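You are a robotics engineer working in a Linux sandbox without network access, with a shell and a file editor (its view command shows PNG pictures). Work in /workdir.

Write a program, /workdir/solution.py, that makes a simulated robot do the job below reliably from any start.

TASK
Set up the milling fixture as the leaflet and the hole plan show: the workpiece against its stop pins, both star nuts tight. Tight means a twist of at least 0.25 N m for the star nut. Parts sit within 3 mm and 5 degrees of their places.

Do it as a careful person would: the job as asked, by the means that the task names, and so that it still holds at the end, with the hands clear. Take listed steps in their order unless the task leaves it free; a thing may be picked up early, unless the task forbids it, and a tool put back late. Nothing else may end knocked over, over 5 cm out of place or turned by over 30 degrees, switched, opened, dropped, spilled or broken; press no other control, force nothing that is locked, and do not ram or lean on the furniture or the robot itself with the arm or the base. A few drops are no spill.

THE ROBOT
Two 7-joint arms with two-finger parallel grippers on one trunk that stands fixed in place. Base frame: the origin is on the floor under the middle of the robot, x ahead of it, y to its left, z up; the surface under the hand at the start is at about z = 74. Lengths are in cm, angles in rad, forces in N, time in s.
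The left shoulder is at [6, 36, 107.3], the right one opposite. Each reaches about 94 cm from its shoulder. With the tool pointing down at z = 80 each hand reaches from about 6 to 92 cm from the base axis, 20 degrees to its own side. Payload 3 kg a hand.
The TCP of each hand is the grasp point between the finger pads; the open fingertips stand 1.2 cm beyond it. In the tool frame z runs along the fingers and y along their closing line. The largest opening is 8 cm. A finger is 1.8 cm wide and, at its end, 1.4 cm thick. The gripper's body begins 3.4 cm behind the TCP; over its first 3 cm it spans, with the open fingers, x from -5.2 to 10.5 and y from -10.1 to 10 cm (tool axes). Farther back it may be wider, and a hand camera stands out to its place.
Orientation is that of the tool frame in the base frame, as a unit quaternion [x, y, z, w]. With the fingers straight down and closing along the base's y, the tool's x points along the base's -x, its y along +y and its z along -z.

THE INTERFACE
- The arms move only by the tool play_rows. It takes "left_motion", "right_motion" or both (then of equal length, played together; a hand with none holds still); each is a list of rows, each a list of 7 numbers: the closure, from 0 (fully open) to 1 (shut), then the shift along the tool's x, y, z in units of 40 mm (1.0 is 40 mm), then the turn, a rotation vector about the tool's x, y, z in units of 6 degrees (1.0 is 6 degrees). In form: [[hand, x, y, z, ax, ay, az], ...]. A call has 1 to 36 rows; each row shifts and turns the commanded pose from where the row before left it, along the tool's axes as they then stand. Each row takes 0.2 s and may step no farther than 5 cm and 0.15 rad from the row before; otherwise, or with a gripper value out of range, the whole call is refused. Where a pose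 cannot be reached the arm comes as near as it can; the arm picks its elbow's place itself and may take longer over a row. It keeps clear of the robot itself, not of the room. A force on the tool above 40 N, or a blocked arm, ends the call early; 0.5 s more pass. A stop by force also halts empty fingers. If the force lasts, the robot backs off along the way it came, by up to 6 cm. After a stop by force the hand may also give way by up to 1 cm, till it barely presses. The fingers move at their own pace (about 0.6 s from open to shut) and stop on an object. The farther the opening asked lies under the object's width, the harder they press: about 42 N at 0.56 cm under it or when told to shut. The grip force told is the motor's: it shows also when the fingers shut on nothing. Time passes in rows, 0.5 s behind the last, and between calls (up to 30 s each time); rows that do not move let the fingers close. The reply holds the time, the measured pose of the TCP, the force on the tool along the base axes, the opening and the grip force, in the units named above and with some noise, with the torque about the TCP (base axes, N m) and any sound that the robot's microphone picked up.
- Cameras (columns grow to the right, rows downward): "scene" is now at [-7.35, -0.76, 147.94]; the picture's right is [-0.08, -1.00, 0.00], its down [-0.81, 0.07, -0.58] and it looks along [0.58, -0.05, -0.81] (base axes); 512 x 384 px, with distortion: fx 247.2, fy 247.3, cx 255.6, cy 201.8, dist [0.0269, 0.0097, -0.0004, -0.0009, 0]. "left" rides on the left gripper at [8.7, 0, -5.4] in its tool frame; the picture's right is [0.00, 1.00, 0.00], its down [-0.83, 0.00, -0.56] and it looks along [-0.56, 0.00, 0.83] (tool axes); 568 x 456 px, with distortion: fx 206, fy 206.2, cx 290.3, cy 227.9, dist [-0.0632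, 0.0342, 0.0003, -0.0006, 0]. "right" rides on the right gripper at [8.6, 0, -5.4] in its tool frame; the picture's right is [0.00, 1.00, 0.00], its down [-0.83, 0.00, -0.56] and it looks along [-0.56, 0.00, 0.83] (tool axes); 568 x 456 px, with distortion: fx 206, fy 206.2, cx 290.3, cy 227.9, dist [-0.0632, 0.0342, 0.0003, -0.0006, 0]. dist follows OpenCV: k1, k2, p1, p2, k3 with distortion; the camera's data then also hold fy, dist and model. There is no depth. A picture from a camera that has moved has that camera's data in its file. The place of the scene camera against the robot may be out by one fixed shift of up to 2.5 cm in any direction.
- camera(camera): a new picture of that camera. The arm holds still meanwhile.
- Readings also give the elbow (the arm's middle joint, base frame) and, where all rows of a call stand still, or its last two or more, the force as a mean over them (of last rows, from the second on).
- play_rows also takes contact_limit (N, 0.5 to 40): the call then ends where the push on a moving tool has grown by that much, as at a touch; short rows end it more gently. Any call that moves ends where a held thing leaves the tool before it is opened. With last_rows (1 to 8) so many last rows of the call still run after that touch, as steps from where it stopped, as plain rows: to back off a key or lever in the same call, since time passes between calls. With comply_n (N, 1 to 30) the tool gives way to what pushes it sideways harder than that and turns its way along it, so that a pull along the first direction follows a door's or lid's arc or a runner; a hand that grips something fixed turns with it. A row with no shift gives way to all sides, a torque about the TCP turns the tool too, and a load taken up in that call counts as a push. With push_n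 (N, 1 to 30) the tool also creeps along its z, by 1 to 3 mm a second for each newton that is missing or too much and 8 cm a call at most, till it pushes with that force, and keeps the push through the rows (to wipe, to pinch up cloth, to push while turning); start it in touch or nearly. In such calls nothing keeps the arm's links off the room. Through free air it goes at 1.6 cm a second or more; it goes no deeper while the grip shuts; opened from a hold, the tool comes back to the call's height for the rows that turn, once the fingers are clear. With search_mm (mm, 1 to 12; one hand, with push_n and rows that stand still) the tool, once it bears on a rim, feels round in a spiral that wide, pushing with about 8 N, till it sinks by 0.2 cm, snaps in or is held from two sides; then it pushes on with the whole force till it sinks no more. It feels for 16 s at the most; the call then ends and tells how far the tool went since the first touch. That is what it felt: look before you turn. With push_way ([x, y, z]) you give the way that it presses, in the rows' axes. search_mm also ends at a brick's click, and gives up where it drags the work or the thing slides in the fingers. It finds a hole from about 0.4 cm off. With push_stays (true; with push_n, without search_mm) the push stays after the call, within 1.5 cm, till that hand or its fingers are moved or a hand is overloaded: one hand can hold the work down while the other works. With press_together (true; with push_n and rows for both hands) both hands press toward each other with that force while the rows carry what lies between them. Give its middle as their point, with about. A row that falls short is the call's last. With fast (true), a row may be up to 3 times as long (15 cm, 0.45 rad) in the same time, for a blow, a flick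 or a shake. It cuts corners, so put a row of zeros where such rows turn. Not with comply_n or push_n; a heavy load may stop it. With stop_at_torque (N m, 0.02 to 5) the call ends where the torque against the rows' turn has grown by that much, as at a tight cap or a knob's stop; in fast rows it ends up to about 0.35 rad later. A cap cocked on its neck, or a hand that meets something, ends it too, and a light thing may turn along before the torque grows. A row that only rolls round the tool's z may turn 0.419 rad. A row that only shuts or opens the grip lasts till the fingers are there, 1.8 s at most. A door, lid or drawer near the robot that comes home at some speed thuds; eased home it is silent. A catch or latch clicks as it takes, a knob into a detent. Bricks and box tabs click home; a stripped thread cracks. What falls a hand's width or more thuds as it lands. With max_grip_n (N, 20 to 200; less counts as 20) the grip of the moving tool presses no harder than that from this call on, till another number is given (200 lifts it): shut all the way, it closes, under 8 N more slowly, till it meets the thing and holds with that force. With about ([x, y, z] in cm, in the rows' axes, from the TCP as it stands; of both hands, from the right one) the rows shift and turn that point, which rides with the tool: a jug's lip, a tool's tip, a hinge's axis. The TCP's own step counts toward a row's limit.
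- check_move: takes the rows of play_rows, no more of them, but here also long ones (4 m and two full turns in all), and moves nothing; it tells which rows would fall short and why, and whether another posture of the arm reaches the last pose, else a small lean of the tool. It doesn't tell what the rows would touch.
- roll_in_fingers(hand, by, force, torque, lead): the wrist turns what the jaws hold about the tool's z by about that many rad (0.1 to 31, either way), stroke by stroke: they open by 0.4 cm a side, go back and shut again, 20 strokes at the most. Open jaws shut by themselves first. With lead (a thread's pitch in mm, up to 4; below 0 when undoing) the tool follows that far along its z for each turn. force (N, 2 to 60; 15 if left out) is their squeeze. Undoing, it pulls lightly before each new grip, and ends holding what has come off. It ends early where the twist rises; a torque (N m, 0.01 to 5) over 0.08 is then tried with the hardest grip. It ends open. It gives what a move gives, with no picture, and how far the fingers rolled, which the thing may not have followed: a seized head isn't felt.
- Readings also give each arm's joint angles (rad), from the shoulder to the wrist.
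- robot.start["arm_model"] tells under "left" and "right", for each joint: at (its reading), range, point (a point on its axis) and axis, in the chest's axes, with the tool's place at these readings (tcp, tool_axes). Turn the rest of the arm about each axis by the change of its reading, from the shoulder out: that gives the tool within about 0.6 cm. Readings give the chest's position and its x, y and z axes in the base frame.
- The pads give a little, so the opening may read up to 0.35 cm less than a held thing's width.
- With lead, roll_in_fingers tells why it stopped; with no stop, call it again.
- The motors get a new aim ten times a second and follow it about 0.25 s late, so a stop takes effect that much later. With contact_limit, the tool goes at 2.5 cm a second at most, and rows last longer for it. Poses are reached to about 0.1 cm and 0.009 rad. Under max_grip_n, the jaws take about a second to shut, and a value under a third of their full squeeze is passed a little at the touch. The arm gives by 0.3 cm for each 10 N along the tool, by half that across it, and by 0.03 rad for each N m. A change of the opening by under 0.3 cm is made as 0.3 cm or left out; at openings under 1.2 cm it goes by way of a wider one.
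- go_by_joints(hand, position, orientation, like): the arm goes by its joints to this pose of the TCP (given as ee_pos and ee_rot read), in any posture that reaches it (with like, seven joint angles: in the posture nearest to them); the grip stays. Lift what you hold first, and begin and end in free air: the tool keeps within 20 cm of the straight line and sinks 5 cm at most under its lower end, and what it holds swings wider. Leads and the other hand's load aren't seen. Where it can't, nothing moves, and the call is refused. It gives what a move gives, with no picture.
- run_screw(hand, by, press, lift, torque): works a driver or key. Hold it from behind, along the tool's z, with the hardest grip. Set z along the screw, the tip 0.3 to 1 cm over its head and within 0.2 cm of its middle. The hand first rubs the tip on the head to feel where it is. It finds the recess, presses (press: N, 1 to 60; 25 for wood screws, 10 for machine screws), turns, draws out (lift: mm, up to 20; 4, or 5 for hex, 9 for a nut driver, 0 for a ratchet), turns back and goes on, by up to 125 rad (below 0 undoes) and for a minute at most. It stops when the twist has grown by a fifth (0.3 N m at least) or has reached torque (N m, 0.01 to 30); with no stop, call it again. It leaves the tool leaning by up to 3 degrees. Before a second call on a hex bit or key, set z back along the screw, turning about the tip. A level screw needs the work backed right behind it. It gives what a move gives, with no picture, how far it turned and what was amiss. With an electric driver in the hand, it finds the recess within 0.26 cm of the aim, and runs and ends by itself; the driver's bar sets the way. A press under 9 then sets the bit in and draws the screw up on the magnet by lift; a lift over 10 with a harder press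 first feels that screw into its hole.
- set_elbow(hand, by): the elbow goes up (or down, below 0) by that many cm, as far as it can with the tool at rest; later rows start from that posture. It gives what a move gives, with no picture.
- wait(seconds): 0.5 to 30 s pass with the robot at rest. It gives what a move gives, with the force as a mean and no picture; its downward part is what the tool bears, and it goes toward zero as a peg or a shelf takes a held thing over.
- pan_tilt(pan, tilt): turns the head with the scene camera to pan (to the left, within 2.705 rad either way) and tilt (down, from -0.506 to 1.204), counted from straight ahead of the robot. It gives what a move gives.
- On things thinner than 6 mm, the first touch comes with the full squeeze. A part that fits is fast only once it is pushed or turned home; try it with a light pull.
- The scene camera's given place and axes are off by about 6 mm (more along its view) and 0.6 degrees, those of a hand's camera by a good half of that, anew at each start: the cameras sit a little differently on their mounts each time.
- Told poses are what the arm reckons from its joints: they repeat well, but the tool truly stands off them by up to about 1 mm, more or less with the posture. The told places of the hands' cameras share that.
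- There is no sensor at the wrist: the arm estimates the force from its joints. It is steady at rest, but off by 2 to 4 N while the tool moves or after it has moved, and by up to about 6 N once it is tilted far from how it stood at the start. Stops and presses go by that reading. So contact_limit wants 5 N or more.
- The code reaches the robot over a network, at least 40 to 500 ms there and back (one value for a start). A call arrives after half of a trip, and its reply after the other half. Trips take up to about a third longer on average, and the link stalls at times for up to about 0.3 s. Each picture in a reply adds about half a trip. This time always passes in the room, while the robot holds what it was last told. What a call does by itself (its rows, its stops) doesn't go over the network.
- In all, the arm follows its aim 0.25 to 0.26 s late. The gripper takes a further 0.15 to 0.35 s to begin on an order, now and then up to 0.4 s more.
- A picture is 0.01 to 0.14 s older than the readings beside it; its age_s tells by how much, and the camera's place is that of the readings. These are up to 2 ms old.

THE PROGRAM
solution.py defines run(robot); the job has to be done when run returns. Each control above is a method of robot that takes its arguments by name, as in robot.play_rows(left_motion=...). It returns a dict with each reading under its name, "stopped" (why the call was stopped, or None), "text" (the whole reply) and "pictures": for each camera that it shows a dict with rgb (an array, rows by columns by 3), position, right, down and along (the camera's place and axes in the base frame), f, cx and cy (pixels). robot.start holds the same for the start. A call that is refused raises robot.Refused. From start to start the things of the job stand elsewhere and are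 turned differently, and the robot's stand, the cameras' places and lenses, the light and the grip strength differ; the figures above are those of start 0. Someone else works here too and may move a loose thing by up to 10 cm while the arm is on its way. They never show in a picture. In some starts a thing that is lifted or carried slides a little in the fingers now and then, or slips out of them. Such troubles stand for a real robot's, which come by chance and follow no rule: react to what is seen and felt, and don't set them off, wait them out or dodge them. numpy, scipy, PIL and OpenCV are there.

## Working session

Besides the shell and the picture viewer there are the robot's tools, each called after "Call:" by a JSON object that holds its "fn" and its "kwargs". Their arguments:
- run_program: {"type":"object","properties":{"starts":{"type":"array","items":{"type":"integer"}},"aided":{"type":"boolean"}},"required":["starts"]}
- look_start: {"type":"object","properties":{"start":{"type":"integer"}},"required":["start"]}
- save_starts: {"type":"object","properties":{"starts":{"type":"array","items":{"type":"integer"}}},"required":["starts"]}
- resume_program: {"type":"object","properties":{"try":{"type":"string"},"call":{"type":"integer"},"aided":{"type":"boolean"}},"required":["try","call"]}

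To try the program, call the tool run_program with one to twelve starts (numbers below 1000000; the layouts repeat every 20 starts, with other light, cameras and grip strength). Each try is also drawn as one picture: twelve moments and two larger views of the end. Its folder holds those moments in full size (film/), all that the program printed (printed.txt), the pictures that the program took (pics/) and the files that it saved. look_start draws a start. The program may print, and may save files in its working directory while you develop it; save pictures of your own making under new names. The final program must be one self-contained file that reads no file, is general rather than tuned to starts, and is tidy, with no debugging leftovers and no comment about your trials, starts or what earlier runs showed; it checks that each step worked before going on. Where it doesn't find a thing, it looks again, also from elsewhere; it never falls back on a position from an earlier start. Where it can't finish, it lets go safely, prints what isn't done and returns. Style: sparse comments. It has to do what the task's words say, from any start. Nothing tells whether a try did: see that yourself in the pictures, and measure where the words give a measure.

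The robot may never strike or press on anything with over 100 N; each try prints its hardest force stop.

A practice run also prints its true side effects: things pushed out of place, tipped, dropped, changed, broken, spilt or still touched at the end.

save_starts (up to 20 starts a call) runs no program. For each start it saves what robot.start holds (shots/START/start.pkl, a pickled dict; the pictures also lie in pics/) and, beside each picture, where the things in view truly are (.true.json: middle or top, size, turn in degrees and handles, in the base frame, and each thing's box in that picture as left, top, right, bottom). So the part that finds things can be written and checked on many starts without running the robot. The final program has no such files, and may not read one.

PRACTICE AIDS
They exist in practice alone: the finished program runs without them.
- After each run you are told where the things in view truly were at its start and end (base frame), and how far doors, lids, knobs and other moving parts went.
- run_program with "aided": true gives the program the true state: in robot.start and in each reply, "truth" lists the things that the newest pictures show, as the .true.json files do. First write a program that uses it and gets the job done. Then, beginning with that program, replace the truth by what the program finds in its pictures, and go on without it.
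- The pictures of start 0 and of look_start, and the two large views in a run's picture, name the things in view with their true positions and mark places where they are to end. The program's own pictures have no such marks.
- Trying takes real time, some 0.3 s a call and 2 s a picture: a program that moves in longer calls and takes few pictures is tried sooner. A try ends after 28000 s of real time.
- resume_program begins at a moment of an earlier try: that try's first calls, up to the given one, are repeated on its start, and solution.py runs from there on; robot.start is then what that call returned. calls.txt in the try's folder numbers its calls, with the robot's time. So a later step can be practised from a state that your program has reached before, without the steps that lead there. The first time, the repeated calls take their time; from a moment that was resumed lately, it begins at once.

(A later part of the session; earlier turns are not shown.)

```bash
cd /workdir && cat src/e_arm.py src/f_plan.py
```

```text
FOLDED = 22.0  # least distance from shoulder to wrist at which the elbow stays up
SIGHT = ry(-0.98)  # tool axes, turned so that z runs from the camera to the fingers


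class Link:
    """The robot with its latest readings."""

    def __init__(self, robot):
        self.robot, self.last = robot, robot.start

    def call(self, name, **arguments):
        try:
            self.last = getattr(self.robot, name)(**arguments)
        except self.robot.Refused as refusal:
            raise Trouble(f"{name} was refused: {refusal}") from None
        return self.last


class Arm:
    """One arm: its readings, its commanded pose, its moves and what it holds."""

    def __init__(self, link, side):
        self.link, self.side = link, side
        self.sign = 1 if side == "left" else -1
        model = link.robot.start["arm_model"][side]
        self.shoulder = np.array(link.last["chest position"]) + model["point"][0]
        self.roll_range = model["range"][6]
        self.mount, self.bias, self.wood = np.zeros(6), np.zeros(3), np.zeros(3)
        self.closure, self.parked = 0.0, False
        self.held = self.held_width = self.held_look = None
        self.resync()

    def read(self, name):
        return self.link.last[f"{self.side}_{name}"]

    @property
    def p(self):
        return self.read("ee_pos") + self.bias

    @property
    def R(self):
        return Rotation.from_quat(self.read("ee_rot")).as_matrix()

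    def resync(self):
        self.aim_p, self.aim_R = self.p, self.R

    def posture(self, p, R):
        """Shoulder to wrist distance, wrist bend and wrist roll of the elbow-up posture."""
        z = R[:, 2]
        out = p - 20.7 * z - self.shoulder
        n = ahead = unit(np.cross(np.cross(z, out * [1, 1, 0]), z))
        for _ in range(4):
            wrist = out - 8.8 * n
            d = norm(wrist)
            e = wrist / d
            drop = math.acos(np.clip((d * d + 39.28 ** 2 - 32.66 ** 2) / (2 * d * 39.28), -1, 1)) + 0.21
            fore = e * math.cos(drop) - unit(UP - e * e[2]) * math.sin(drop)
            n = unit(fore - z * (fore @ z) + ahead * max(0.3 - fore @ ahead, 0))
        roll = self.sign * math.atan2(-n @ R[:, 1], -n @ R[:, 0])
        middle = sum(self.roll_range) / 2
        return d, math.atan2(fore @ n, fore @ z), middle + wrap(roll - middle)

    def slack(self, p, R):
        """How comfortably a pose is reached; below zero it is not."""
        d, bend, roll = self.posture(p, R)
        across = min(self.sign * p[1] + 34, norm((p - self.shoulder * [1, -1, 1])[:2]) - 27) / 10
        return min((70.3 - d) / 10, (d - FOLDED) / 4, across, bend + 0.35, roll - self.roll_range[0] - 0.2, self.roll_range[1] - roll - 0.2)

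    def nearest(self, p, R):
        """The place, drawn towards the shoulder until it is in easy reach."""
        p = np.array(p, float)
        for _ in range(40):
            if self.posture(p, R)[0] > 67:
                p += unit((self.shoulder - p) * [1, 1, 0])
        return p

    def eased(self, p, R):
        """The orientation, leaned as far as it takes to keep the wrist off the shoulder."""
        axis = unit(np.cross(UP, p - self.shoulder))
        for _ in range(6):
            lack = FOLDED - 0.1 - self.posture(p, R)[0]
            if lack < 0.02:
                break
            R = rot(axis * lack / 20) @ R
        return R

    def path(self, stops, step=4.0, start=None):
        """Poses on the straight ways through these stops, turning the way round that the wrist allows."""
        poses, p0, R0, roll = [], self.aim_p if start is None else start, self.aim_R, self.read("joint angles")[6]
        for p1, R1 in stops:
            tip = swing(R0[:, 2], R1[:, 2])
            twist = heading(R0.T @ rot(tip).T @ R1)

            def leg(turn, n):
                return [(p0 + (p1 - p0) * s, rot(tip * s) @ R0 @ rz(turn * s)) for s in np.arange(1, n + 1) / n]

            rolls = np.unwrap([self.posture(*pose)[2] for pose in [(p0, R0)] + leg(twist, 5)])
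            roll += rolls[-1] - rolls[0]
            laps = round((sum(self.roll_range) / 2 - roll) / (2 * math.pi)) if abs(twist) > 0.25 else 0
            twist, roll = twist - self.sign * laps * 2 * math.pi, roll + laps * 2 * math.pi
            if norm(p1 - p0) > 0.005 or math.hypot(twist, norm(tip)) > 0.0005:
                poses += leg(twist, math.ceil(max(norm(p1 - p0) / step, math.hypot(twist, norm(tip)) / 0.135)))
                p0, R0 = poses[-1]
        return [(p, self.eased(p, R)) for p, R in poses]

    def in_rows(self, poses):
        """These poses with more put between them wherever a row would be too long."""
        steps, p0, R0 = [], self.aim_p, self.aim_R
        for p1, R1 in poses:
            turn = rotvec(R0.T @ R1)
            n = max(math.ceil(max(norm(p1 - p0) / 4.5, norm(turn) / 0.14)), 1)
            steps += [(p0 + (p1 - p0) * s, R0 @ rot(turn * s)) for s in np.arange(1, n + 1) / n]
            p0, R0 = p1, R1
        return steps

    def play(self, poses, **options):
        """Runs the commanded pose through these poses; False if the move was stopped or fell short."""
        self.parked, poses = False, self.in_rows(poses)
        for i in range(0, len(poses), 36):
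            rows, start = [], self.aim_p
            for p, R in poses[i:i + 36]:
                shift, turn = (p - self.aim_p) @ self.aim_R / 4, rotvec(self.aim_R.T @ R) / math.radians(6)
                rows.append([float(v) for v in (self.closure, *shift, *turn)])
                self.aim_p, self.aim_R = p, R
            reply = self.link.call("play_rows", **{self.side + "_motion": rows}, **options)
            short = any("out of reach" in key for key in reply)
            if short or set(options) - {"contact_limit"}:
                self.resync()
            elif reply["stopped"]:
                way = unit(self.aim_p - start)
                self.aim_p = self.aim_p + way * ((self.p - self.aim_p) @ way)
                if norm(self.aim_p - self.p) > 0.25 or norm(rotvec(self.aim_R.T @ self.R)) > 0.02:
                    self.resync()
            elif not options:
                self.aim_p = self.aim_p + 0.3 * (self.p - self.aim_p)
                self.aim_R = self.aim_R @ rot(0.3 * rotvec(self.aim_R.T @ self.R))
            self.check_hold()
            if short or reply["stopped"]:
                return False
        return True

    def check_hold(self):
        if self.held and self.read("width") < 0.5 * self.held_width:
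            name, self.held = self.held.shape.name, None
            raise Trouble(f"the {name} slipped out")

    def follow(self, poses):
        if not self.play(poses) and norm(self.p - poses[-1][0]) > 1.0:
            raise Stuck(f"the {self.side} arm did not get through")

    def move(self, *stops):
        self.follow(self.path(stops))

    def twisted(self, limit):
        angles = self.read("joint angles")
        return abs(angles[2]) > limit or abs(angles[4]) > 2.0

    def swing_to(self, p):
        """Goes by the joints to the plain elbow-up posture at this place."""
        like = [-self.sign * math.atan2(*(p - self.shoulder)[1::-1]), -0.3, 0.0, 2.6, 0.0, 0.8, self.posture(p, DOWN)[2]]
        self.link.call("go_by_joints", hand=self.side, position=(p - self.bias).tolist(), orientation=[0.0, 1.0, 0.0, 0.0], like=like)
        self.resync()
        self.check_hold()

    def shift(self, by):
        self.move((self.aim_p + by, self.aim_R))

    def feel(self, p, R=None, limit=7.0, step=0.4):
        """A slow move that ends at a touch; True if it touched."""
        return not self.play(self.path([(p, self.aim_R if R is None else R)], step), contact_limit=limit)

    def approach(self, p, R, spare=0.1):
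        """A slow move through air that should be free but for its last bit; one touch may be a false alarm."""
        for _ in range(2):
            if not self.feel(p, R) or norm(self.p - p) < spare:
                return
        raise Trouble("the hand met something on its way")

    def trim(self, p, tolerance=0.05):
        """Works off the joints' friction error in free air."""
        for _ in range(3):
            error = p - self.p
            if not tolerance < norm(error * [1, 1, 0.5]) < 0.6 or self.feel(self.aim_p + 0.7 * error):
                return

    def stay(self, rows=1, **options):
        return self.play([(self.aim_p, self.aim_R)] * rows, **options)

    def set_gap(self, width):
        self.closure = float(np.clip(1 - width / 8, 0, 1))

    def open_to(self, width):
        self.held = None
        self.set_gap(width)
        self.stay()

    def look(self):
        picture = self.link.robot.camera(camera=self.side)["pictures"][self.side]
        view = View({**picture, "position": picture["position"] + self.bias}, self.mount)
        view.wood = self.wood
        view.mask_hand(self.p, self.R, self.read("width"))
        return view

    def shut_on(self, part, width):
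        """Grips a part and notes how it sits and looks in the fingers."""
        self.open_to(0.0)
        if abs(self.read("width") - width) > 0.45:
            raise Trouble(f"the fingers missed the {part.shape.name}")
        held = part.within(self.p, self.R)
        across = held.R[:, 1] * np.sign(held.R[1, 1]) if part.shape in (CLAMP, WORK) else unit(SIDE - held.R[:, 2] * held.R[1, 2])
        square = rot(swing(across, SIDE)) if across[1] > 0.95 else np.eye(3)
        held = held.moved(turn=square)
        self.held, self.held_width = held.moved(-SIDE * (held.cloud[:, 1].min() + held.cloud[:, 1].max()) / 2), self.read("width")
        self.held_look = self.seen_held(self.look(), self.held)

    def seen_held(self, view, guess):
        seen = guess.out_of(self.p, self.R).fit([view], GRIPPED, self.R @ SIGHT)
        result = seen.within(self.p, self.R)
        result.sharp = seen.sharp
        return result

    def follow_slide(self, view):
        """Corrects the held part's place if it has slid in the fingers; True if it has."""
        before = self.held_look
        still = before.out_of(self.p, self.R).judge([view])[0]
        now = max((self.seen_held(view, before.moved(SIGHT[:, 0] * s)) for s in (0.0, -0.3, 0.3, -0.6, 0.6, 0.9)), key=lambda q: q.sharp)
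        slide, turn = (now.centre - before.centre) * [1, 0, 1], rotvec(now.R @ before.R.T)[1]
        if now.sharp < max(0.7 * before.sharp, 1.3 * still) or abs(slide @ SIGHT[:, 0]) < 0.1:
            return False
        self.held, self.held_look = self.held.moved(slide, ry(turn)), now
        return True


ROOMY = 0.15
FINGERS, BODY = slice(3), slice(3, None)
PLACE, PASS, SHIFT = range(3)


def hand_blocks(gap):
    """Low and high corners of the gripper's blocks in the tool frame, for its half with y above zero."""
    w = gap / 2
    return np.array([
        [(-0.9, w, -0.6), (0.9, w + 1.5, TIP)],
        [(-1.0, w, -1.4), (1.0, w + 2.1, -0.6)],
        [(-1.1, w, -3.4), (1.1, w + 2.7, -1.4)],
        [(-1.8, 0, -10), (1.8, 10.1, -3.4)],
        [(-5.2, 0, -10), (0, 1.9, -4.3)],
        [(0, 0, -10), (10.5, 2.5, -4.7)],
        [(-5.5, 0, -25), (5.5, 5.5, -8.5)]])


def hand_points(gap, blocks=slice(None)):
    cube = np.array(list(itertools.product(np.linspace(0, 1, 5), repeat=3)))
    half = np.vstack([low + cube * (high - low) for low, high in hand_blocks(gap)[blocks]])
    return np.vstack([half, half * [1, -1, 1]])


def clearance(p, R, gap, points, table):
    """Distance from the gripper to the nearest point; what the fingertips stay above does not count for them."""
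    points = points[norm(points - p - 4 * UP) < 17]
    q = (points - p) @ R
    q[:, 1] = np.abs(q[:, 1])
    nearest = 3.0
    for i, (low, high) in enumerate(hand_blocks(gap)):
        bottom = p[2] + (corners(low, high) @ (R[2] * [1, np.sign(-R[2, 1]), 1])).min()
        near = q[points[:, 2] > bottom - 0.08] if i == 0 else q
        distances = norm(np.maximum(np.maximum(low - near, near - high), 0))
        nearest = min(nearest, distances.min(initial=3.0), bottom - table + (3.0 if i == 0 and bottom > table + 0.04 else 0))
    return nearest


class Grip:
    """A way to hold a shape: its pose in the tool frame, the width between the pads, a cost and what it is good for."""

    def __init__(self, shape, p, R, width, cost, use=PLACE):
        self.held = Part(shape, np.zeros(3), np.eye(3)).within(np.array(p, float), R)
        self.width, self.cost, self.use = width, cost, use


def upright_grips(shape):
    low = max(shape.grip_low + (0.17 if shape is WASHER else 0.25), shape.grip_high - 1.7) + 0.1 * (shape is WORK)
    heights = [(low, 0.0)] + [(low + 0.7, 0.1)] * (shape.grip_high - low > 1.6)
    leans = (0.0, 0.25, -0.2, 0.45, 0.62) if shape in PINS else (0.0, 0.2, -0.15, 0.38)
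    sides = [(0.0, shape.width, 0.0)] + [(math.pi, shape.width, 0.0)] * (shape is CLAMP) + [(shape.flat, 2 * shape.radius, 0.5)] * (shape is NUT)
    return [Grip(shape, (0, 0, z + TIP * math.cos(lean) + 0.9 * abs(math.sin(lean))), tool_frame(yaw, lean), width, cost + more + abs(lean))
            for yaw, width, more in sides for z, cost in heights for lean in leans]


def fallen_grips(shape):
    """Grips on a part that has fallen over: by the stem to pass it on, by the head or the ends just to shift it."""
    if shape not in PINS + (NUT,):
        return []
    stem, side = np.ptp(shape.prisms[0][0][:, 1]), rz(shape.flat)
    grips = [Grip(shape, (0, 0, shape.grip_low - 0.25 - TIP), np.eye(3), stem, 0.0, PASS)]
    for way, lean, deep in itertools.product((-1, 1), (0.0, 0.3, -0.27), (min(shape.radius - 0.2, 0.8), 0.35)):
        R, x, cost = ry(way * (LYING + lean)) @ DOWN, way * (TIP - deep), abs(lean) - 0.5 * deep
        z = shape.grip_low - 0.3 - (corners((-0.9, 0, -0.5), (0.9, 0, TIP)) @ R[2]).max()
        grips.append(Grip(shape, side @ (x, 0, z), side @ R, stem, cost + 0.1 * (way > 0), PASS))
        if shape in PINS:
            grips += [Grip(shape, (x, 0, shape.centre[2] + TIP * math.sin(lean)), R, shape.width, cost, SHIFT)]
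            ends = ry(way * LYING) @ DOWN @ rz(math.pi / 2)
            grips += [Grip(shape, ends @ (aside, 0, deep - TIP) + UP * shape.height / 2, ends, shape.height, cost + 0.2 + abs(aside), SHIFT)
                      for aside in (0.0, -0.45, 0.45) if not lean]
    return grips


def presses(part):
    """Poses of the part in the frame of a shut hand whose fingertips rest on it."""
    top = np.array([*part.centre[:2], part.cloud[:, 2].max()])
    return [part.within(top + rz(yaw) @ [aside, 0, TIP * math.cos(lean) + 0.9 * abs(math.sin(lean))], tool_frame(yaw, lean))
            for yaw in np.arange(0, 2 * math.pi, math.pi / 8) for lean, aside in ((0.0, 0.0), (0.0, 0.5), (0.4, 0.8), (-0.25, -0.8))]


def tool_for(part, held):
    """The tool's pose that has a held part where this part is."""
    R = part.R @ held.R.T
    return part.p - R @ held.p, R


def spins(part, period):
    """The part in all turns about its own axis that come to the same."""
    R = part.R if period else rz(math.atan2(part.R[1, 2], part.R[0, 2]) if part.tilt > 0.03 else 0.0) @ ry(part.tilt)
    period = period or math.pi / 12
    return [Part(part.shape, part.p, R @ rz(a), part.floor) for a in np.arange(0, 2 * math.pi - 0.01, period)]


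def best_pose(arm, parts, held, width, points, table):
    """Of these turns of a part, the one where the hand has most room: its merit, the part and the room."""
    best = (-1.0, None, 0.0)
    points = points[norm(points - parts[0].centre) < 22]
    for part in parts:
        p, R = tool_for(part, held)
        if R[2, 2] > -0.8 or abs(R[2, 1]) > 0.3:
            continue
        slack = min(arm.slack(p, R), arm.slack(p + 3 * UP, R))
        if slack > 0:
            room = clearance(p, R, width + 0.7, points, table)
            strain = 0.4 * max(0.5 - slack, 0) + 0.008 * max(5 - arm.sign * p[1], 0) + 0.02 * norm(rotvec(arm.R.T @ R)) + 0.5 * abs(R[2, 1])
            merit = (min(room, 0.9) + 0.05 * room) * (1 - strain)
            best = max(best, (merit, part, room), key=lambda q: q[0])
    return best


def meeting(giver, taker, grip, place):
    """The giver's pose, and the turn of its part, for passing the part at this place with both hands leaning alike."""
    options = []
    for part in spins(giver.held, giver.held.shape.period):
        p, R = tool_for(part, grip.held)
        fingers, body = (clearance(p, R, grip.width + 1.6, hand_points(giver.held_width, blocks), -100.0) for blocks in (FINGERS, BODY))
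        lean = math.acos(np.clip(R[2, 2], -1, 1)) / 2
        pointing = np.array([0, -giver.sign * math.sin(lean), -math.cos(lean)])
        for twist in np.arange(0, 2 * math.pi, math.pi / 12):
            frame = rot(swing(-UP, pointing)) @ tool_frame(twist)
            origin = place - frame @ part.centre
            slack = min(giver.slack(origin, frame), taker.slack(origin + frame @ p, frame @ R), 0.5)
            facing = (frame @ R)[:, 2] @ (pointing * [1, -1, 1])
            options.append((min(body, 2.0) + 2 * min(fingers, 0.2) + 3 * slack + 10 * facing, origin, frame, part))
    return max(options, key=lambda q: q[0])[1:]
```

```bash
cd /workdir && sed -n 1,250p src/g_job.py
```

```text
HOLE_PLAN = (
    (PAD, ("C3", "B5", "C7"), -SHANK),
    (STOP, ("B2", "D3", "D7"), -SHANK),
    (WORK, ("C5",), 1.2),
    (HEEL, ("C1", "C9"), -SHANK),
    (CLAMP, STUDS, 3.0),
    (WASHER, STUDS, 4.2),
    (NUT, STUDS, 5.0),
    (SETTER, ("A8",), -SHANK),
    (BALL, ("E1",), -SHANK),
)
WORK_MIDDLE = (-0.05, -0.85, 0.0)
TORQUE = 0.45
LEAD = 1.25


class Job:
    def __init__(self, robot):
        self.link = Link(robot)
        self.arms = [Arm(self.link, side) for side in ("right", "left")]
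        self.todo = [(shape, hole, seat) for shape, holes, seat in HOLE_PLAN for hole in holes]
        self.bench, self.distances, self.misses = None, itertools.cycle((25, 21, 28)), 0

    def other(self, arm):
        return self.arms[arm is self.arms[0]]

    def wanted(self):
        shapes = [shape for shape, _, _ in self.todo]
        return {shape: shapes.count(shape) for shape in shapes}

    def goal(self, shape, hole, seat):
        bench = self.bench
        p = bench.hole(hole, seat) + bench.R @ WORK_MIDDLE * (shape is WORK)
        return Part(shape, p, bench.R @ rz(math.pi * (hole == STUDS[0])), bench.middle[2])

    def solids(self, but=None):
        return np.vstack([self.bench.obstacles(but), self.bench.walls])

    # Moving about

    def travel(self, arm, p, R, above=0.0):
        """Across to a place, or to at least that much above it; a load is carried low and slowly."""
        skyline, body = self.bench.skyline(), hand_points(8 * (1 - arm.closure))
        body, margin, step = (np.vstack([body, arm.held.cloud]), 1.3, 3.0) if arm.held else (body, 3.5, 4.0)

        def raised(q, turn):
            points = q + body @ turn.T
            return q + UP * max((skyline(points) - points[:, 2]).max() + margin, 0)

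        def route(back):
            stops = [(first - [back, 0, 0], arm.aim_R), (last - [back, 0, 0], R), (last, R)]
            poses = [(first, arm.eased(first, arm.aim_R))] + arm.path(stops, step, first)
            levels = ndimage.maximum_filter1d([raised(*pose)[2] for pose in poses], 3)
            return [(np.array([q[0], q[1], z]), turn) for (q, turn), z in zip(poses, levels)]

        def room(poses):
            return min([1.5] + [clearance(*pose, 8.0, self.bench.walls, 0.0) for pose in poses[1:-1]])

        first, last = raised(arm.aim_p, arm.aim_R), raised(p + UP * above, R)
        poses = max(map(route, (0, 4, 9)), key=room)
        if poses[0][0][2] > arm.aim_p[2] + 0.5:
            arm.follow(arm.path(poses[:1], step))
        end = last if above else p
        arm.follow(poses[1:] + [(end, arm.eased(end, R))])

    def park(self, arm):
        if arm.parked:
            return
        place = arm.shoulder + [24, 28 * arm.sign, -9]
        try:
            if self.bench:
                self.travel(arm, place, DOWN)
            else:
                arm.move((place, DOWN))
        except Stuck:
            arm.play([(arm.aim_p + 12 * UP, arm.aim_R)])
        if arm.twisted(0.5) or norm(arm.p - place) > 2:
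            arm.swing_to(place)
        arm.parked = True

    def take_turn(self, arm):
        """Clears the way for this arm."""
        self.park(self.other(arm))
        if arm.twisted(1.2):
            self.park(arm)

    def look_at(self, arm, target, yaw, lean, distance):
        """A picture of a place, from as near this side and distance as the arm can get."""
        R = tool_frame(yaw, lean)
        p = arm.nearest(target - R @ [8.65 - 0.39 * distance, 0, 0.92 * distance - 5.4], R)
        while clearance(p, R, 8.0, self.bench.walls, 0.0) < 2.0:
            p[0] -= 1
        self.take_turn(arm)
        arm.set_gap(8.0)
        with contextlib.suppress(Stuck):
            self.travel(arm, p, R)
        return arm.look()

    def look_round(self, arm, target, distance):
        ahead = math.atan2(*(target - arm.shoulder)[1::-1])
        sides = ((1.4, 0.3), (0.0, 0.6), (-0.7, 0.0), (-1.9, 0.3))
        return [self.look_at(arm, target, ahead + arm.sign * turn, lean, distance) for turn, lean in sides]

    def sweep(self, arm, spots, distance):
        middle = self.bench.middle
        return [self.look_at(arm, np.array([middle[0] + x, middle[1] + arm.sign * y, self.bench.table]), 0.0, 0.3, distance) for x, y in spots]

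    # Finding things

    def find_plate(self):
        arm = self.arms[0]
        self.park(self.other(arm))
        for x, y, z in ((40, -5, 97), (40, 15, 97), (40, -25, 97), (52, -5, 97), (52, 15, 99), (52, -25, 99), (36, -5, 102)):
            arm.move((np.array([x, y, z], float), tool_frame(0.0, 0.15)))
            grid = find_grid(arm.look(), TABLE + PLATE_THICK)
            if grid:
                return grid
        raise Trouble("the grid plate was not found")

    def get_bearings(self):
        """Calibrates each hand's camera on the plate and surveys the table."""
        self.bench = Bench(*self.find_plate())
        found = []
        for arm in self.arms:
            views = []
            for distance in (24, 28, 21):
                views += self.look_round(arm, self.bench.middle, distance)
                views += self.sweep(arm, ((-13, 10), (6, 20), (-13, 30), (6, 40), (-10, 48)), distance + 6)
                result = calibrate(views, self.bench.middle[2])
                if result:
                    break
            else:
                raise Trouble(f"the {arm.side} camera could not be set against the plate")
            arm.mount, arm.wood = result[0], wood_tone(views, *result[1:])
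            found.append((views, *result[1:]))
        middle = (found[0][1] + found[1][1]) / 2
        self.bench = Bench(middle, found[0][2] + wrap(found[1][2] - found[0][2]) / 2)
        for arm, (views, own, _) in zip(self.arms, found):
            arm.bias = middle - own
            arm.aim_p = arm.aim_p + arm.bias
            for view in views:
                view.p, view.wood = view.p + arm.bias, arm.wood
        views = found[0][0] + found[1][0]
        self.bench.map_room(views)
        self.bench.update(views, self.wanted(), self.bench.low, self.bench.high)

    def survey(self, shape):
        bench, distance = self.bench, next(self.distances)
        spots = [(x, y) for i, y in enumerate(range(3, 60, 13)) for x in (-15, 8)[::1 - 2 * (i % 2)]]
        views = [view for arm in sorted(self.arms, key=lambda a: a.parked) for view in self.sweep(arm, spots, distance)]
        bench.map_room(views)
        bench.update(views, self.wanted(), bench.low, bench.high, shape, [part for part in bench.loose if part.score < SURE])

    def hunt(self, place, shape):
        """Looks for a part that has gone astray: round this place first, then on the whole table."""
        bench, arm = self.bench, max(self.arms, key=lambda a: a.sign * place[1] - 20 * a.parked)
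        place = np.append(np.clip(place[:2], bench.low + 5, bench.high - 5), bench.support(place))
        views = self.look_round(arm, place, 23)
        if bench.over(place, bench.blocks[0], 4.0):
            views += self.look_round(arm, bench.middle, 28)
            bench.follow_plate(views)
        bench.update(views, self.wanted(), place[:2] - 17, place[:2] + 17, shape)
        if bench.missing(shape, self.wanted()):
            self.survey(shape)

    # Taking things up

    def placing(self, arm, goal, held, width):
        """The best turn of a goal for this hold; a star nut has to sit on the wrist's axis."""
        if goal.shape is NUT and (held.R[2, 2] > -0.999 or norm(held.p[:2]) > 0.15):
            return -1.0, None, 0.0
        turns = spins(goal, 0.0 if goal.shape is NUT else goal.shape.period)
        return best_pose(arm, turns, held, width, self.solids(), self.bench.table)

    def choose(self, goal):
        """The arm, part and grip that serve this goal best; what lies on the plate goes first."""
        bench, shape, options, places = self.bench, goal.shape, [], {}
        grips = upright_grips(shape) + fallen_grips(shape)
        for part in (q for q in bench.loose if q.shape is shape):
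            points, turns = self.solids(part), spins(part, shape.period)
            urgency = 3 * min(part.score, 0.45) + 9 * (part.score > SURE and bench.over(part.centre, bench.blocks[0]))
            for arm, grip in itertools.product(self.arms, grips):
                merit, turned, room = best_pose(arm, turns, grip.held, max(grip.width, 1.4), points, bench.table)
                if merit < ROOMY:
                    continue
                if grip.use == PLACE and (arm, grip) not in places:
                    places[arm, grip] = self.placing(arm, goal, grip.held, grip.width)[0]
                place = places.get((arm, grip), 0.0)
                worth = min(merit, place) + 0.2 * (merit + place) if place > ROOMY else merit - 3 - 1.5 * (grip.use == SHIFT)
                options.append((worth + urgency - grip.cost - 0.15 * arm.parked, arm, part, grip, turned, room))
        return max(options, key=lambda q: q[0])[1:] if options else None

    def pick(self, arm, part, grip, turned, room):
        bench, spin = self.bench, part.R.T @ turned.R
        gap = min(max(grip.width, 1.4) + 0.7 + 2 * np.clip(room - 0.4, 0, 0.6), 8.0)

        def aim(seen):
            if not seen:
                raise Trouble(f"the {part.shape.name} is not where it was")
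            R = seen.R @ spin if part.shape.period else rot(swing(turned.R[:, 2], seen.R[:, 2])) @ turned.R
            seen = Part(part.shape, seen.p, R)
            return (seen, *tool_for(seen, grip.held))

        self.take_turn(arm)
        arm.set_gap(8.0)
        self.travel(arm, *tool_for(turned, grip.held), above=8.0)
        views = [arm.look()]
        from_above = bench.track(part, views)
        seen, p, R = aim(from_above)
        lift = unit(UP - R[:, 1] * R[2, 1]) * (max(seen.cloud[:, 2].max() - p[2], 0) + TIP + 0.8)
        arm.set_gap(gap)
        arm.move((p + lift + 2 * UP, R))
        arm.approach(p + lift, R)
        arm.trim(p + lift, 0.08)
        arm.approach(arm.aim_p - lift, R, 0.35)
        seen, p, R = aim(bench.track(part, views + [arm.look()]) or (from_above if self.misses > 1 else None))
        if norm((p - arm.p)[:2]) > 0.11 or arm.link.last["stopped"]:
            arm.feel(arm.aim_p + [*(p - arm.p)[:2], 0.1 * bool(arm.link.last["stopped"])])
        arm.shut_on(seen, grip.width)
        bench.loose.remove(part)
        if part.cloud[:, 2].min() < bench.support(part.centre) - 0.5:
            arm.shift(seen.R[:, 2] * (SHANK + 0.3))

    def hand_over(self, giver):
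        """Passes a part held by its stem to the other hand, which takes its head."""
        taker, grip = self.other(giver), upright_grips(giver.held.shape)[0]
        origin, frame, turned = meeting(giver, taker, grip, np.array([self.bench.middle[0] - 8, 0.0, self.bench.table + 14]))
        p, R = tool_for(turned, grip.held)
        both = origin + np.vstack([hand_points(8.0), p + hand_points(8.0) @ R.T]) @ frame.T
        self.travel(giver, origin + UP * ((self.bench.skyline()(both) - both[:, 2]).max() + 4), frame)
        giver.follow_slide(giver.look())
        part = Part(turned.shape, giver.held.p, rot(swing(turned.R[:, 2], giver.held.R[:, 2])) @ turned.R).out_of(giver.p, giver.R)
        p, R = tool_for(part, grip.held)
        back = -R[:, 2] * (part.shape.height + 0.5)
        try:
            taker.set_gap(8.0)
            self.travel(taker, p + 4 * back + 3 * UP, R)
            taker.move((p + back, R))
            seen = part.moved().fit([taker.look()], NEARLY)
            part = seen if seen.sharp > SHARP else part
            p, R = tool_for(part, grip.held)
            taker.set_gap(grip.width + 1.6)
            taker.move((p + back, R))
            taker.trim(p + back, 0.08)
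            taker.approach(taker.aim_p - back, R, 0.5)
            giver.check_hold()
            taker.shut_on(part, grip.width)
        finally:
```

```bash
cd /workdir && sed -n 251,470p src/g_job.py
```

```text
            self.withdraw(giver if taker.held else taker, grip.width + 1.6)
        taker.held_look = taker.seen_held(taker.look(), taker.held)
        return taker

    def withdraw(self, arm, gap):
        arm.open_to(gap)
        arm.shift(-arm.aim_R[:, 2] * 12)
        arm.move((arm.aim_p + [0, 6 * arm.sign, 3], tool_frame(-arm.sign * math.pi / 2)))
        self.park(arm)

    # Putting things down

    def lower(self, arm, goal, entry, guided):
        """Brings the held part to its goal; it has to find its hole or stud from entry cm above that."""
        def sight():
            view = arm.look()
            if arm.follow_slide(view) and guided and self.placing(arm, goal, arm.held, arm.held_width)[0] < 0:
                raise Trouble(f"the {goal.shape.name} has slid in the fingers")
            p, R = tool_for(goal, arm.held)
            return p + UP * (entry + 0.5), R, self.bench.drift(view) if guided else np.zeros(3)

        def gap():
            return arm.held.out_of(arm.p, arm.R).p[2] - goal.p[2] - drift[2]

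        home = 0.75 if entry == SHANK else 0.4
        self.travel(arm, *tool_for(goal, arm.held), above=entry + 2.5)
        for _ in range(3):
            over, R, drift = sight()
            arm.approach(over + drift, R)
            if guided:
                over, R, nearer = sight()
                drift = (drift + 3 * nearer) / 4
                arm.feel(over + drift, R)
                arm.trim(over + drift)
            arm.feel(arm.aim_p - UP * (gap() + 0.5), step=0.25 if entry else 0.15)
            rim = math.inf
            while entry and 0.3 < gap() < rim - 0.5:
                arm.stay(10, push_n=8.0, push_way=(-arm.R[2]).tolist())
                rim = gap()
                if rim > home:
                    arm.stay(2, push_n=8.0, search_mm=3.5, push_way=(-arm.R[2]).tolist())
            if gap() < home:
                return
            arm.shift(UP * (entry + 2.5 - gap()))
        raise Trouble(f"the {goal.shape.name} did not go home")

    def let_go(self, arm, room):
        arm.open_to(min(arm.held_width + 0.8 + 2 * np.clip(room - 0.4, 0, 0.4), 8.0))
        arm.shift(UP * 6)

    def set_down(self, arm, goal=None):
        """Stands the held part on a free spot, from where one of the arms can take it to its goal."""
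        shape, table, points, options = arm.held.shape, self.bench.table, self.solids(), []
        grip_places = [(a, g) for a in self.arms for g in upright_grips(shape)[:2] if goal and self.placing(a, goal, g.held, g.width)[0] > ROOMY]
        upright = arm.held.R[2, 2] < -0.7
        for spot in self.bench.free_spots(8):
            for yaw in np.arange(0, 2 * math.pi, math.pi / 4):
                part = Part(shape, spot, rz(yaw) if upright else tool_frame(yaw) @ arm.held.R, table)
                part.p += spot - [*part.centre[:2], part.cloud[:, 2].min()]
                if cKDTree(points[:, :2]).query(part.cloud[:, :2])[0].min() > 1.5:
                    merit, _, room = best_pose(arm, [part], arm.held, arm.held_width, points, table)
                    turns = spins(part, shape.period)[::1 if shape.period else 4]
                    onward = max([0.0] + [best_pose(a, turns, g.held, g.width, points, table)[0] for a, g in grip_places if merit > ROOMY])
                    options.append((merit + 2 * onward, part, room))
        merit, part, room = max(options, key=lambda q: q[0], default=(0.0, None, 0.0))
        if merit < ROOMY:
            arm.feel(arm.aim_p - UP * (arm.p[2] - table))
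            self.let_go(arm, 0.0)
            raise Trouble(f"there was no open place for the {shape.name}")
        self.lower(arm, part, 0.0, False)
        arm.shift(UP * 0.05)
        self.let_go(arm, room)
        part.resting, part.score = True, 1.0
        self.bench.loose.append(part)

    def seat_workpiece(self, arm, goal):
        """Slides the workpiece up to its stop pins, then squares it with one finger."""
        along, back = self.bench.R[:, 0], self.bench.R[:, 1]
        self.lower(arm, goal.moved(0.35 * (along - back)), 0.0, True)
        arm.feel(arm.aim_p + 0.1 * UP)
        arm.feel(arm.aim_p + 0.7 * back, step=0.1)
        arm.feel(arm.aim_p - 0.1 * back)
        arm.feel(arm.aim_p - 0.8 * along, step=0.1)
        arm.feel(arm.aim_p - 0.3 * UP, step=0.1)
        arm.open_to(arm.held_width + 1.4)
        arm.feel(arm.aim_p + 1.4 * back, limit=11.0, step=0.1)
        arm.shift(-0.7 * back)
        arm.shift(UP * 6)

    def run_down(self, arm, goal):
        """Starts the star nut on its stud and turns it until it is tight."""
        self.lower(arm, goal.moved(UP * (STUD_TOP - 5.0)), 0.0, True)
        arm.held = None
        for _ in range(5):
            reply = self.link.call("roll_in_fingers", hand=arm.side, by=25.0, torque=TORQUE, lead=LEAD)
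            arm.resync()
            if "torque asked" in (reply["stopped"] or ""):
                break
        else:
            raise Trouble("the star nut did not get tight")
        arm.open_to(6.0)
        arm.shift(UP * 6)

    def at_goal(self, part, goal):
        turn = wrap(heading(goal.R.T @ part.R), goal.shape.period) if goal.shape in (WORK, CLAMP) else 0.0
        return part.sharp > SHARP and norm(part.centre - goal.centre) < (0.16 if goal.shape in PINS else 0.25) and part.tilt < 0.07 and abs(turn) < 0.07

    def deliver(self, arm, goal):
        merit, turned, room = self.placing(arm, goal, arm.held, arm.held_width)
        if merit < 0.5 * ROOMY:
            self.set_down(arm, goal)
            return
        if goal.shape is WORK:
            self.seat_workpiece(arm, turned)
        elif goal.shape is NUT:
            self.run_down(arm, turned)
        else:
            self.lower(arm, turned, SHANK if goal.shape in PINS else self.bench.middle[2] + STUD_TOP - goal.p[2], True)
            self.let_go(arm, room)
        arm.open_to(8.0)
        view = arm.look()
        drift = self.bench.drift(view)
        guesses = spins(goal.moved(drift), 0.0)[:4] if goal.shape is NUT else [goal.moved(drift)]
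        seen = max((guess.fit([view], FLAT) for guess in guesses), key=lambda q: q.sharp)
        seen.p -= drift
        if not self.at_goal(seen, goal):
            raise Trouble(f"the {goal.shape.name} is not seen in its place")
        self.bench.loose.append(seen)

    def drag(self, part):
        """Presses on a part that no grip can reach and draws it into the open."""
        bench, points, options = self.bench, self.solids(part), []
        for arm in self.arms:
            options += [(best_pose(arm, [part], held, -0.7, points, bench.table)[0], arm, held) for held in presses(part)]
        merit, arm, held = max(options, key=lambda q: q[0])
        if merit < 0:
            raise Trouble(f"the {part.shape.name} is out of reach")
        p, R = tool_for(part, held)
        way = bench.way_out(part, lambda s: min(clearance(p + s, R, 0.0, points, bench.table), arm.slack(p + s, R)) > 0.1)
        self.take_turn(arm)
        arm.set_gap(0.0)
        self.travel(arm, p, R, above=2.0)
        if arm.feel(p - 0.8 * UP, R, step=0.25):
            arm.feel(arm.aim_p - 0.25 * UP, limit=15.0)
            arm.play(arm.path([(arm.aim_p + s, R) for s in way], 0.4), contact_limit=18.0)
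        arm.shift(UP * 4)
        self.hunt(arm.p, part.shape)

    def recover(self, goal):
        arm = max(self.arms, key=lambda a: (a.held is not None, not a.parked))
        place = arm.p
        if arm.held:
            self.take_turn(arm)
            self.set_down(arm, goal)
        else:
            arm.open_to(min(max(arm.read("width") + 1.0, 3.0), 8.0))
        self.hunt(place, goal.shape)

    def attempt(self, goal):
        """One step towards this goal: a part taken up and put down, a drag, or a look."""
        choice, parts = self.choose(goal), [q for q in self.bench.loose if q.shape is goal.shape]
        if choice and self.misses < 3:
            arm, part, grip = choice[:3]
            self.misses += 1
            self.pick(*choice)
            self.misses = 0
            arm = self.hand_over(arm) if grip.use == PASS else arm
            if grip.use == SHIFT or (part.shape is NUT and part.tilt > 0.05):
                self.set_down(arm, goal)
            else:
                self.deliver(arm, goal)
        elif parts:
            self.misses = 0
            self.drag(choice[1] if choice else max(parts, key=lambda q: q.score))
        else:
            self.survey(goal.shape)

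    def install(self, step):
        upset, self.bench.plate_checked = False, False
        for _ in range(24):
            goal = self.goal(*step)
            done = [part for part in self.bench.loose if part.shape is goal.shape and self.at_goal(part, goal)]
            if done:
                self.bench.loose.remove(done[0])
                self.bench.placed.append(done[0])
                return
            try:
                if upset:
                    self.recover(goal)
                else:
                    self.attempt(goal)
                upset = False
            except Trouble as trouble:
                print(f"{trouble}; trying again")
                upset = True
        raise Trouble(f"the {goal.shape.name} could not be put in")

    def work(self):
        self.get_bearings()
        while self.todo:
            self.install(self.todo[0])
            self.todo.pop(0)

    def stand_clear(self):
        for arm in self.arms:
            with contextlib.suppress(Trouble):
                if arm.held:
                    self.set_down(arm)
        for arm in self.arms:
            with contextlib.suppress(Trouble):
                self.park(arm)


def run(robot):
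    job = Job(robot)
    try:
        job.work()
    except Trouble as trouble:
        print(f"Stopped: {trouble}. Not done: " + ", ".join(f"{shape.name} {hole}" for shape, hole, _ in job.todo))
    job.stand_clear()
```

```bash
cd /workdir && cat src/c_search.py src/d_bench.py
```

```text
CELL = 0.25
FAIR, SURE = 0.27, 0.42
SHARP = 0.33
STANDING, LYING, UPENDED = 0.0, math.pi / 2, math.pi


class Overhead:
    """The pictures laid onto level planes of a region: colour shares and edge directions."""

    def __init__(self, views, low, high):
        self.views, self.low, self.high, self.layers = views, np.array(low, float), np.array(high, float), {}

    def layer(self, z, colour):
        key = round(z / 0.3), colour
        if key not in self.layers:
            spots = lattice(self.low, self.high, CELL, key[0] * 0.3)
            total, weights = np.zeros(spots.shape[:2] + (4,), np.float32), np.zeros(spots.shape[:2] + (1,), np.float32)
            for view in self.views:
                near = np.abs(spots[:, 0, 0] - view.p[0]) < 40, np.abs(spots[0, :, 1] - view.p[1]) < 40
                if min(n.sum() for n in near) < 3:
                    continue
                part = np.ix_(*near)
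                uv = view.project(spots[part])
                weight = (view.sees(uv) * unit(view.p - spots[part])[..., 2] ** 4)[..., None]
                gx, gy = np.gradient(np.log(sample(view.rgb, uv)), axis=(0, 1))
                xx, yy, xy = (gx * gx).sum(-1), (gy * gy).sum(-1), (gx * gy).sum(-1)
                edges = np.stack([xx, yy, xy], -1) / (xx + yy + 0.01)[..., None]
                total[part] += weight * np.dstack([view.match(uv, colour), edges])
                weights[part] += weight
            self.layers[key] = total / (weights + 0.02), weights[..., 0]
        return self.layers[key]

    def candidates(self, shape, tilt, floor, allowed, count):
        """The likeliest places of a shape that rests at this tilt on this level."""
        period = shape.period if tilt in (STANDING, UPENDED) else 2 * math.pi
        turns = np.linspace(0, period, max(1, round(period * max(shape.radius, 1.6) / 0.5)), endpoint=False)
        scores, parts = [], []
        for turn in turns:
            part = Part(shape, np.zeros(3), rz(turn) @ ry(tilt) @ rz(shape.flat))
            part.p = -part.centre * [1, 1, 0] + UP * (floor - part.cloud[:, 2].min())
            eye = part.centre + [0.01, 0.02, 300]
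            face, colours = part.face(eye)
            face = face[colours == shape.colour]
            z = np.median(face[:, 2]) if tilt in (STANDING, UPENDED) else part.centre[2]
            points, along, _ = shape.edges((eye - part.p) @ part.R)
            points, along = part.p + points @ part.R.T, along @ part.R.T
            level = (np.abs(points[:, 2] - z) < 0.75) & (np.abs(along[:, 2]) < 0.7)
            nx, ny = unit(along[level, 1::-1] * [1, -1]).T
            layer = self.layer(z, shape.colour)[0]
            edge = sum(correlate(layer[..., i + 1], points[level], w) for i, w in enumerate((nx * nx, ny * ny, 2 * nx * ny)))
            scores.append(edge * correlate(layer[..., 0], face, np.ones(len(face))))
            parts.append(part)
        scores = np.array(scores)
        peaks = np.argwhere((scores == ndimage.maximum_filter(scores, (3, 7, 7), mode="wrap")) & (scores > 0.1))
        peaks = [k for k in sorted(peaks, key=lambda k: -scores[tuple(k)]) if allowed(self.low + k[1:] * CELL)]
        chosen = peaks[:count if tilt in (STANDING, UPENDED) and shape is not CLAMP else 3 * count]
        return [Part(shape, parts[k[0]].p + [*(self.low + k[1:] * CELL), 0], parts[k[0]].R, floor) for k in chosen]


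def correlate(layer, points, weights):
    """Mean of a layer over a weighted pattern of points, for each cell as the pattern's origin."""
    cells = np.round(points[:, :2] / CELL).astype(int)
    half = np.abs(cells).max()
    kernel = np.zeros((2 * half + 1, 2 * half + 1), np.float32)
    np.add.at(kernel, tuple((cells + half).T), weights / len(points))
    return cv2.filter2D(np.ascontiguousarray(layer), -1, kernel, borderType=cv2.BORDER_CONSTANT)


def tilts(shape):
    """The tilts at which a shape can rest."""
    if shape is WORK:
        return (STANDING,)
    leaning = {NUT: (math.radians(45),), PAD: (math.radians(74),)}
    return (STANDING, LYING) + (UPENDED,) * (shape not in (BALL, CLAMP, WASHER)) + leaning.get(shape, ())


class Bench:
    """What is known of the table: the plate, the pin stand, the boards behind and the parts."""

    def __init__(self, middle, yaw):
        self.middle, self.R = middle, rz(yaw)
        self.table = middle[2] - PLATE_THICK
        self.low, self.high = np.array([middle[0] - 30, -80.0]), np.array([middle[0] + 32, 68.0])
        self.blocks = [(middle, self.R, PLATE_HALF)]
        self.top, self.walls = np.ones(lattice(self.low, self.high, CELL).shape[:2], bool), np.zeros((0, 3))
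        self.loose, self.placed, self.plate_checked = [], [], False

    def hole(self, name, height=0.0):
        return self.middle + self.R @ GRID["ABCDE".index(name[0]) * 9 + int(name[1]) - 1] + UP * height

    def over(self, P, block, margin=0.0):
        top, R, half = block
        return (np.abs((P[..., :2] - top[:2]) @ R[:2, :2]) < half + margin).all(-1)

    def support(self, P, inset=0.2):
        return np.max([np.where(self.over(P, block, -inset), block[0][2], self.table) for block in self.blocks], 0)

    def cells(self, P):
        return tuple(np.clip((P[..., :2] - self.low) / CELL, 0, np.array(self.top.shape) - 1).astype(int).T)

    def obstacles(self, but=None):
        """Points on everything that stands above the table."""
        clouds = [top + lattice(-half, half + 0.01, 0.5).reshape(-1, 3) @ R.T for top, R, half in self.blocks]
        clouds += [self.hole(name, z) + lifted(ring(0.4)[::2], 0.0) for name in STUDS for z in np.arange(0, STUD_TOP + 0.1, 1)]
        return np.vstack(clouds + [part.cloud for part in self.loose + self.placed if part is not but])

    def skyline(self):
        """A function that gives the height of what stands within 2 cm of each of some points."""
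        points, heights = self.obstacles(), np.full(self.top.shape, self.table + 2.6, np.float32)
        np.maximum.at(heights, self.cells(points), points[:, 2])
        heights = cv2.dilate(heights, cv2.getStructuringElement(cv2.MORPH_ELLIPSE, (17, 17)))
        return lambda P: heights[self.cells(P)]

    def drift(self, view):
        """Where this picture shows the plate, against where it is taken to be."""
        k, uv = hole_centres(view, self.middle, self.R, 0.3)
        holes, shift = self.middle + GRID[k] @ self.R.T, np.zeros(3)
        if len(k) > 3:
            shift = least_squares(lambda d: np.r_[(view.project(holes + d) - uv).ravel(), d * [2, 2, 6]], shift, loss="cauchy", f_scale=0.7).x
        if (len(k) < 3 or norm(shift) > 0.22) and not self.plate_checked:
            raise Trouble("the plate's holes are not seen in their places")
        return shift

    def follow_plate(self, views):
        """Takes the plate, and what is set up on it, to where these pictures show it."""
        def holes(x):
            return [hole_centres(view, np.r_[x[:2], z], rz(x[2]), 0.3) for view in views]

        def count(x):
            return sum(len(k) for k, _ in holes(x))

        def misfit(x, found):
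            return np.concatenate([(view.project(np.r_[x[:2], z] + GRID[k] @ rz(x[2]).T) - uv).ravel() for view, (k, uv) in zip(views, found)])

        z, old = self.middle[2], np.r_[self.middle[:2], heading(self.R)]
        grids = filter(None, (find_grid(view, z, 18) for view in views))
        x = max([old] + [np.r_[middle[:2], old[2] + wrap(yaw - old[2], math.pi)] for middle, yaw in grids], key=count)
        for _ in range(2 * (count(x) > 12)):
            x = least_squares(misfit, x, args=(holes(x),), loss="cauchy", f_scale=0.7).x
        if norm((x - old) * [1, 1, 12]) > 0.13:
            middle, R = np.r_[x[:2], z], rz(x[2])
            self.placed = [part.within(self.middle, self.R).out_of(middle, R) for part in self.placed]
            self.middle, self.R, self.blocks[0] = middle, R, (middle, R, PLATE_HALF)
        self.plate_checked = True

    def map_room(self, views):
        """Finds the table's free top, the pin stand and what stands behind."""
        overhead, spots = Overhead(views, self.low, self.high), lattice(self.low, self.high, CELL, self.table)
        (wood, weights), white = overhead.layer(self.table, "wood"), overhead.layer(self.table, "silver")[0][..., 0]
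        blue = overhead.layer(self.table + STAND_THICK, "blue")[0][..., 0] > 0.5
        self.blocks = self.blocks[:1]
        for patch in patches(blue & (spots[..., 0] < self.middle[0] + 12)):
            middle, size, angle = cv2.minAreaRect(spots[patch][:, :2].astype(np.float32))
            if 4 < min(size) < 14 and 10 < max(size) < 30:
                self.blocks.append((np.array([*middle, self.table + STAND_THICK]), rz(math.radians(angle)), np.array(size) / 2))
                break
        other = ~patches((wood[..., 0] > 0.35) | np.any([self.over(spots, block, 1.5) for block in self.blocks], 0))[0]
        outside = ndimage.maximum_filter(ndimage.minimum_filter(other, 33), 33)
        self.top = ~ndimage.binary_dilation(outside, iterations=8, mask=other)
        back, walls = spots[:, 0, 0] > self.middle[0] + 5, [np.zeros((0, 3))]
        for j in range(0, spots.shape[1], 3):
            behind = np.flatnonzero(back & ~self.top[:, j] & (weights[:, j] > 0))
            if len(behind) and self.top[behind[0] - 1, j]:
                leaning = white[behind[0]:behind[0] + 12, j].mean() > 0.4
                walls.append(spots[behind[0], j] + np.outer(np.arange(27 if leaning else 33), [0.55 * leaning, 0, 1]))
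        self.walls = np.vstack(walls)

    def settle(self, part, views):
        """Fits a part freely, then as resting on its support if the pictures agree."""
        views = part.shown_in(views)
        if not views:
            return part.moved()
        free = part.moved().fit(views, FREE)
        axis, square = free.R[:, 2], round(free.tilt / LYING) * LYING
        level = swing(axis, UP * math.cos(square) + unit(axis * [1, 1, 0]) * math.sin(square))
        rest = free.moved(turn=rot(level * (norm(level) < 0.2)))
        base = self.support(rest.centre)
        drops = np.array([base, base - SHANK] if base > self.table and part.shape in PINS else [base]) - rest.cloud[:, 2].min()
        drop = drops[np.abs(drops).argmin()]
        if -0.5 < drop < 1.0:
            rest = rest.moved(UP * drop)
            rest.floor, rest.resting = base, True
            if rest.fit(views, FLAT, reach=0.25).score > 0.87 * free.score:
                return rest
        return free

    def possible(self, part):
        """Nothing reaches into its support but a pin's shank in a hole."""
        depth = (self.support(part.cloud, 0.6) - part.cloud[:, 2]).max()
        off_hole = self.over(part.p, self.blocks[0]) and norm(self.middle + GRID @ self.R.T - [*part.p[:2], self.middle[2]]).min() > 0.3
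        return depth < 0.35 or (part.shape in PINS and part.tilt < 0.3 and depth < SHANK + 0.35 and not off_hole and self.support(part.p) > self.table)

    def hidden(self, part, eye):
        """The share of a part that other parts hide from eye."""
        rays = part.core + unit(eye - part.core) * np.arange(0.5, 9, 0.5)[:, None, None]
        hits = [other.shape.contains((rays - other.p) @ other.R).any(0) for other in self.loose + self.placed if other is not part]
        return np.any(hits, 0).mean()

    def track(self, part, views):
        """The part as these fresh views show it, or None if it is no longer there."""
        views = [view for view in views if self.hidden(part, view.p) < 0.25]
        if not views:
            return part
        again = part.moved().fit(views, FLAT) if part.resting else part.moved().fit(part.views[:3] + views, FREE)
        again.resting = part.resting
        if again.judge(views[-1:])[0] > SHARP and norm(again.centre - part.centre) < 0.6:
            return again

    def search(self, views, wanted, low, high, levels):
        """Parts of the wanted shapes in a region, at rest in any way on these levels."""
        overhead, found = Overhead(views, np.maximum(low, self.low), np.minimum(high, self.high)), []
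        for shape, count in wanted.items():
            for level, tilt in levels(shape):
                def allowed(xy):
                    taken = any(norm(xy - part.centre[:2]) < 0.7 for part in self.placed if part.shape is shape)
                    return self.top[self.cells(xy)] and not taken and level > self.support(xy) - SHANK - 0.3

                for guess in overhead.candidates(shape, tilt, level, allowed, count + 2):
                    part = self.settle(guess, views)
                    if part.score > FAIR and norm(part.centre - guess.centre) < 1.2 and self.possible(part):
                        found.append(part)
        return found

    def missing(self, shape, wanted):
        return sum(part.shape is shape and part.score > SURE for part in self.loose) < wanted[shape]

    def update(self, views, wanted, low, high, astray=None, known=()):
        """Renews the loose parts in a region; a shape that is astray or missing is also looked for on top of things."""
        def usual(shape):
            return [(self.table, tilt) for tilt in tilts(shape)] + [(self.table + 0.6, STANDING)] * (shape in PINS)

        def raised(shape):
            return [(self.middle[2] + z, tilt) for z in (-1.0, -0.1, 1.2, 3.0, 4.4) for tilt in tilts(shape)]

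        def merge():
            self.loose = []
            for part in sorted(found, key=lambda q: -q.score * q.sharp * q.shape.radius ** 0.4):
                if sum(q.shape is part.shape for q in self.loose) < wanted.get(part.shape, 0) and not any(map(part.overlaps, self.loose + self.placed)):
                    self.loose.append(part)

        found = [part for part in self.loose if len(part.shown_in(views)) < 2 or (part.p[:2] < low + 2).any() or (part.p[:2] > high - 2).any()]
        found += [*known, *self.search(views, wanted, low, high, usual)]
        merge()
        doubtful = {shape: count + 2 for shape, count in wanted.items() if shape is astray or self.missing(shape, wanted)}
        for top, _, half in self.blocks:
            near = np.maximum(low, top[:2] - norm(half)), np.minimum(high, top[:2] + norm(half))
            if (near[1] - near[0] > 4).all():
                found += self.search(views, doubtful, *near, raised)
        merge()

    def free_spots(self, count):
        """Open places on the table, best those between the arms."""
        inland = ndimage.distance_transform_edt(self.top)[::8, ::8] * CELL
        spots = lattice(self.low, self.high, CELL, self.table)[::8, ::8][inland > 4]
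        room = cKDTree(np.vstack([self.obstacles(), self.walls])[:, :2]).query(spots[:, :2])[0]
        merit = np.minimum(room, 6.5) - 0.06 * norm(spots[:, :2] - [42, 0])
        chosen = []
        for spot in spots[np.argsort(-merit)]:
            if len(chosen) < count and all(norm(spot - other) > 5 for other in chosen):
                chosen.append(spot)
        return chosen

    def way_out(self, part, passable):
        """Shifts that lead a part along its support into the open; passable tells where the hand can follow."""
        shifts = np.array(sorted(lattice((-21, -21), (22, 22), 1.5).reshape(-1, 3), key=norm))
        points, places = self.obstacles(part), part.centre + shifts
        points = points[points[:, 2] > part.cloud[:, 2].min() + 0.3]
        gaps = cKDTree(points[:, :2]).query((part.cloud + shifts[:, None])[..., :2])[0].min(1)
        inland = ndimage.distance_transform_edt(self.top)[self.cells(places)] * CELL
        keep = [k for k in np.flatnonzero((gaps >= min(gaps[0], 0.4)) & (inland >= min(inland[0], 3))) if k == 0 or passable(shifts[k])]
        tree = cKDTree(shifts[keep])
        far, before = csgraph.dijkstra(tree.sparse_distance_matrix(tree, 2.2), indices=0, return_predecessors=True)
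        worth = np.minimum(gaps[keep], 3.0) + 0.4 * np.minimum(inland[keep], 12.0) - 0.08 * far - 5 * (far < 2.5)
        k, way = worth.argmax(), []
        while k > 0:
            k, way = before[k], [shifts[keep[k]]] + way
        return way
```

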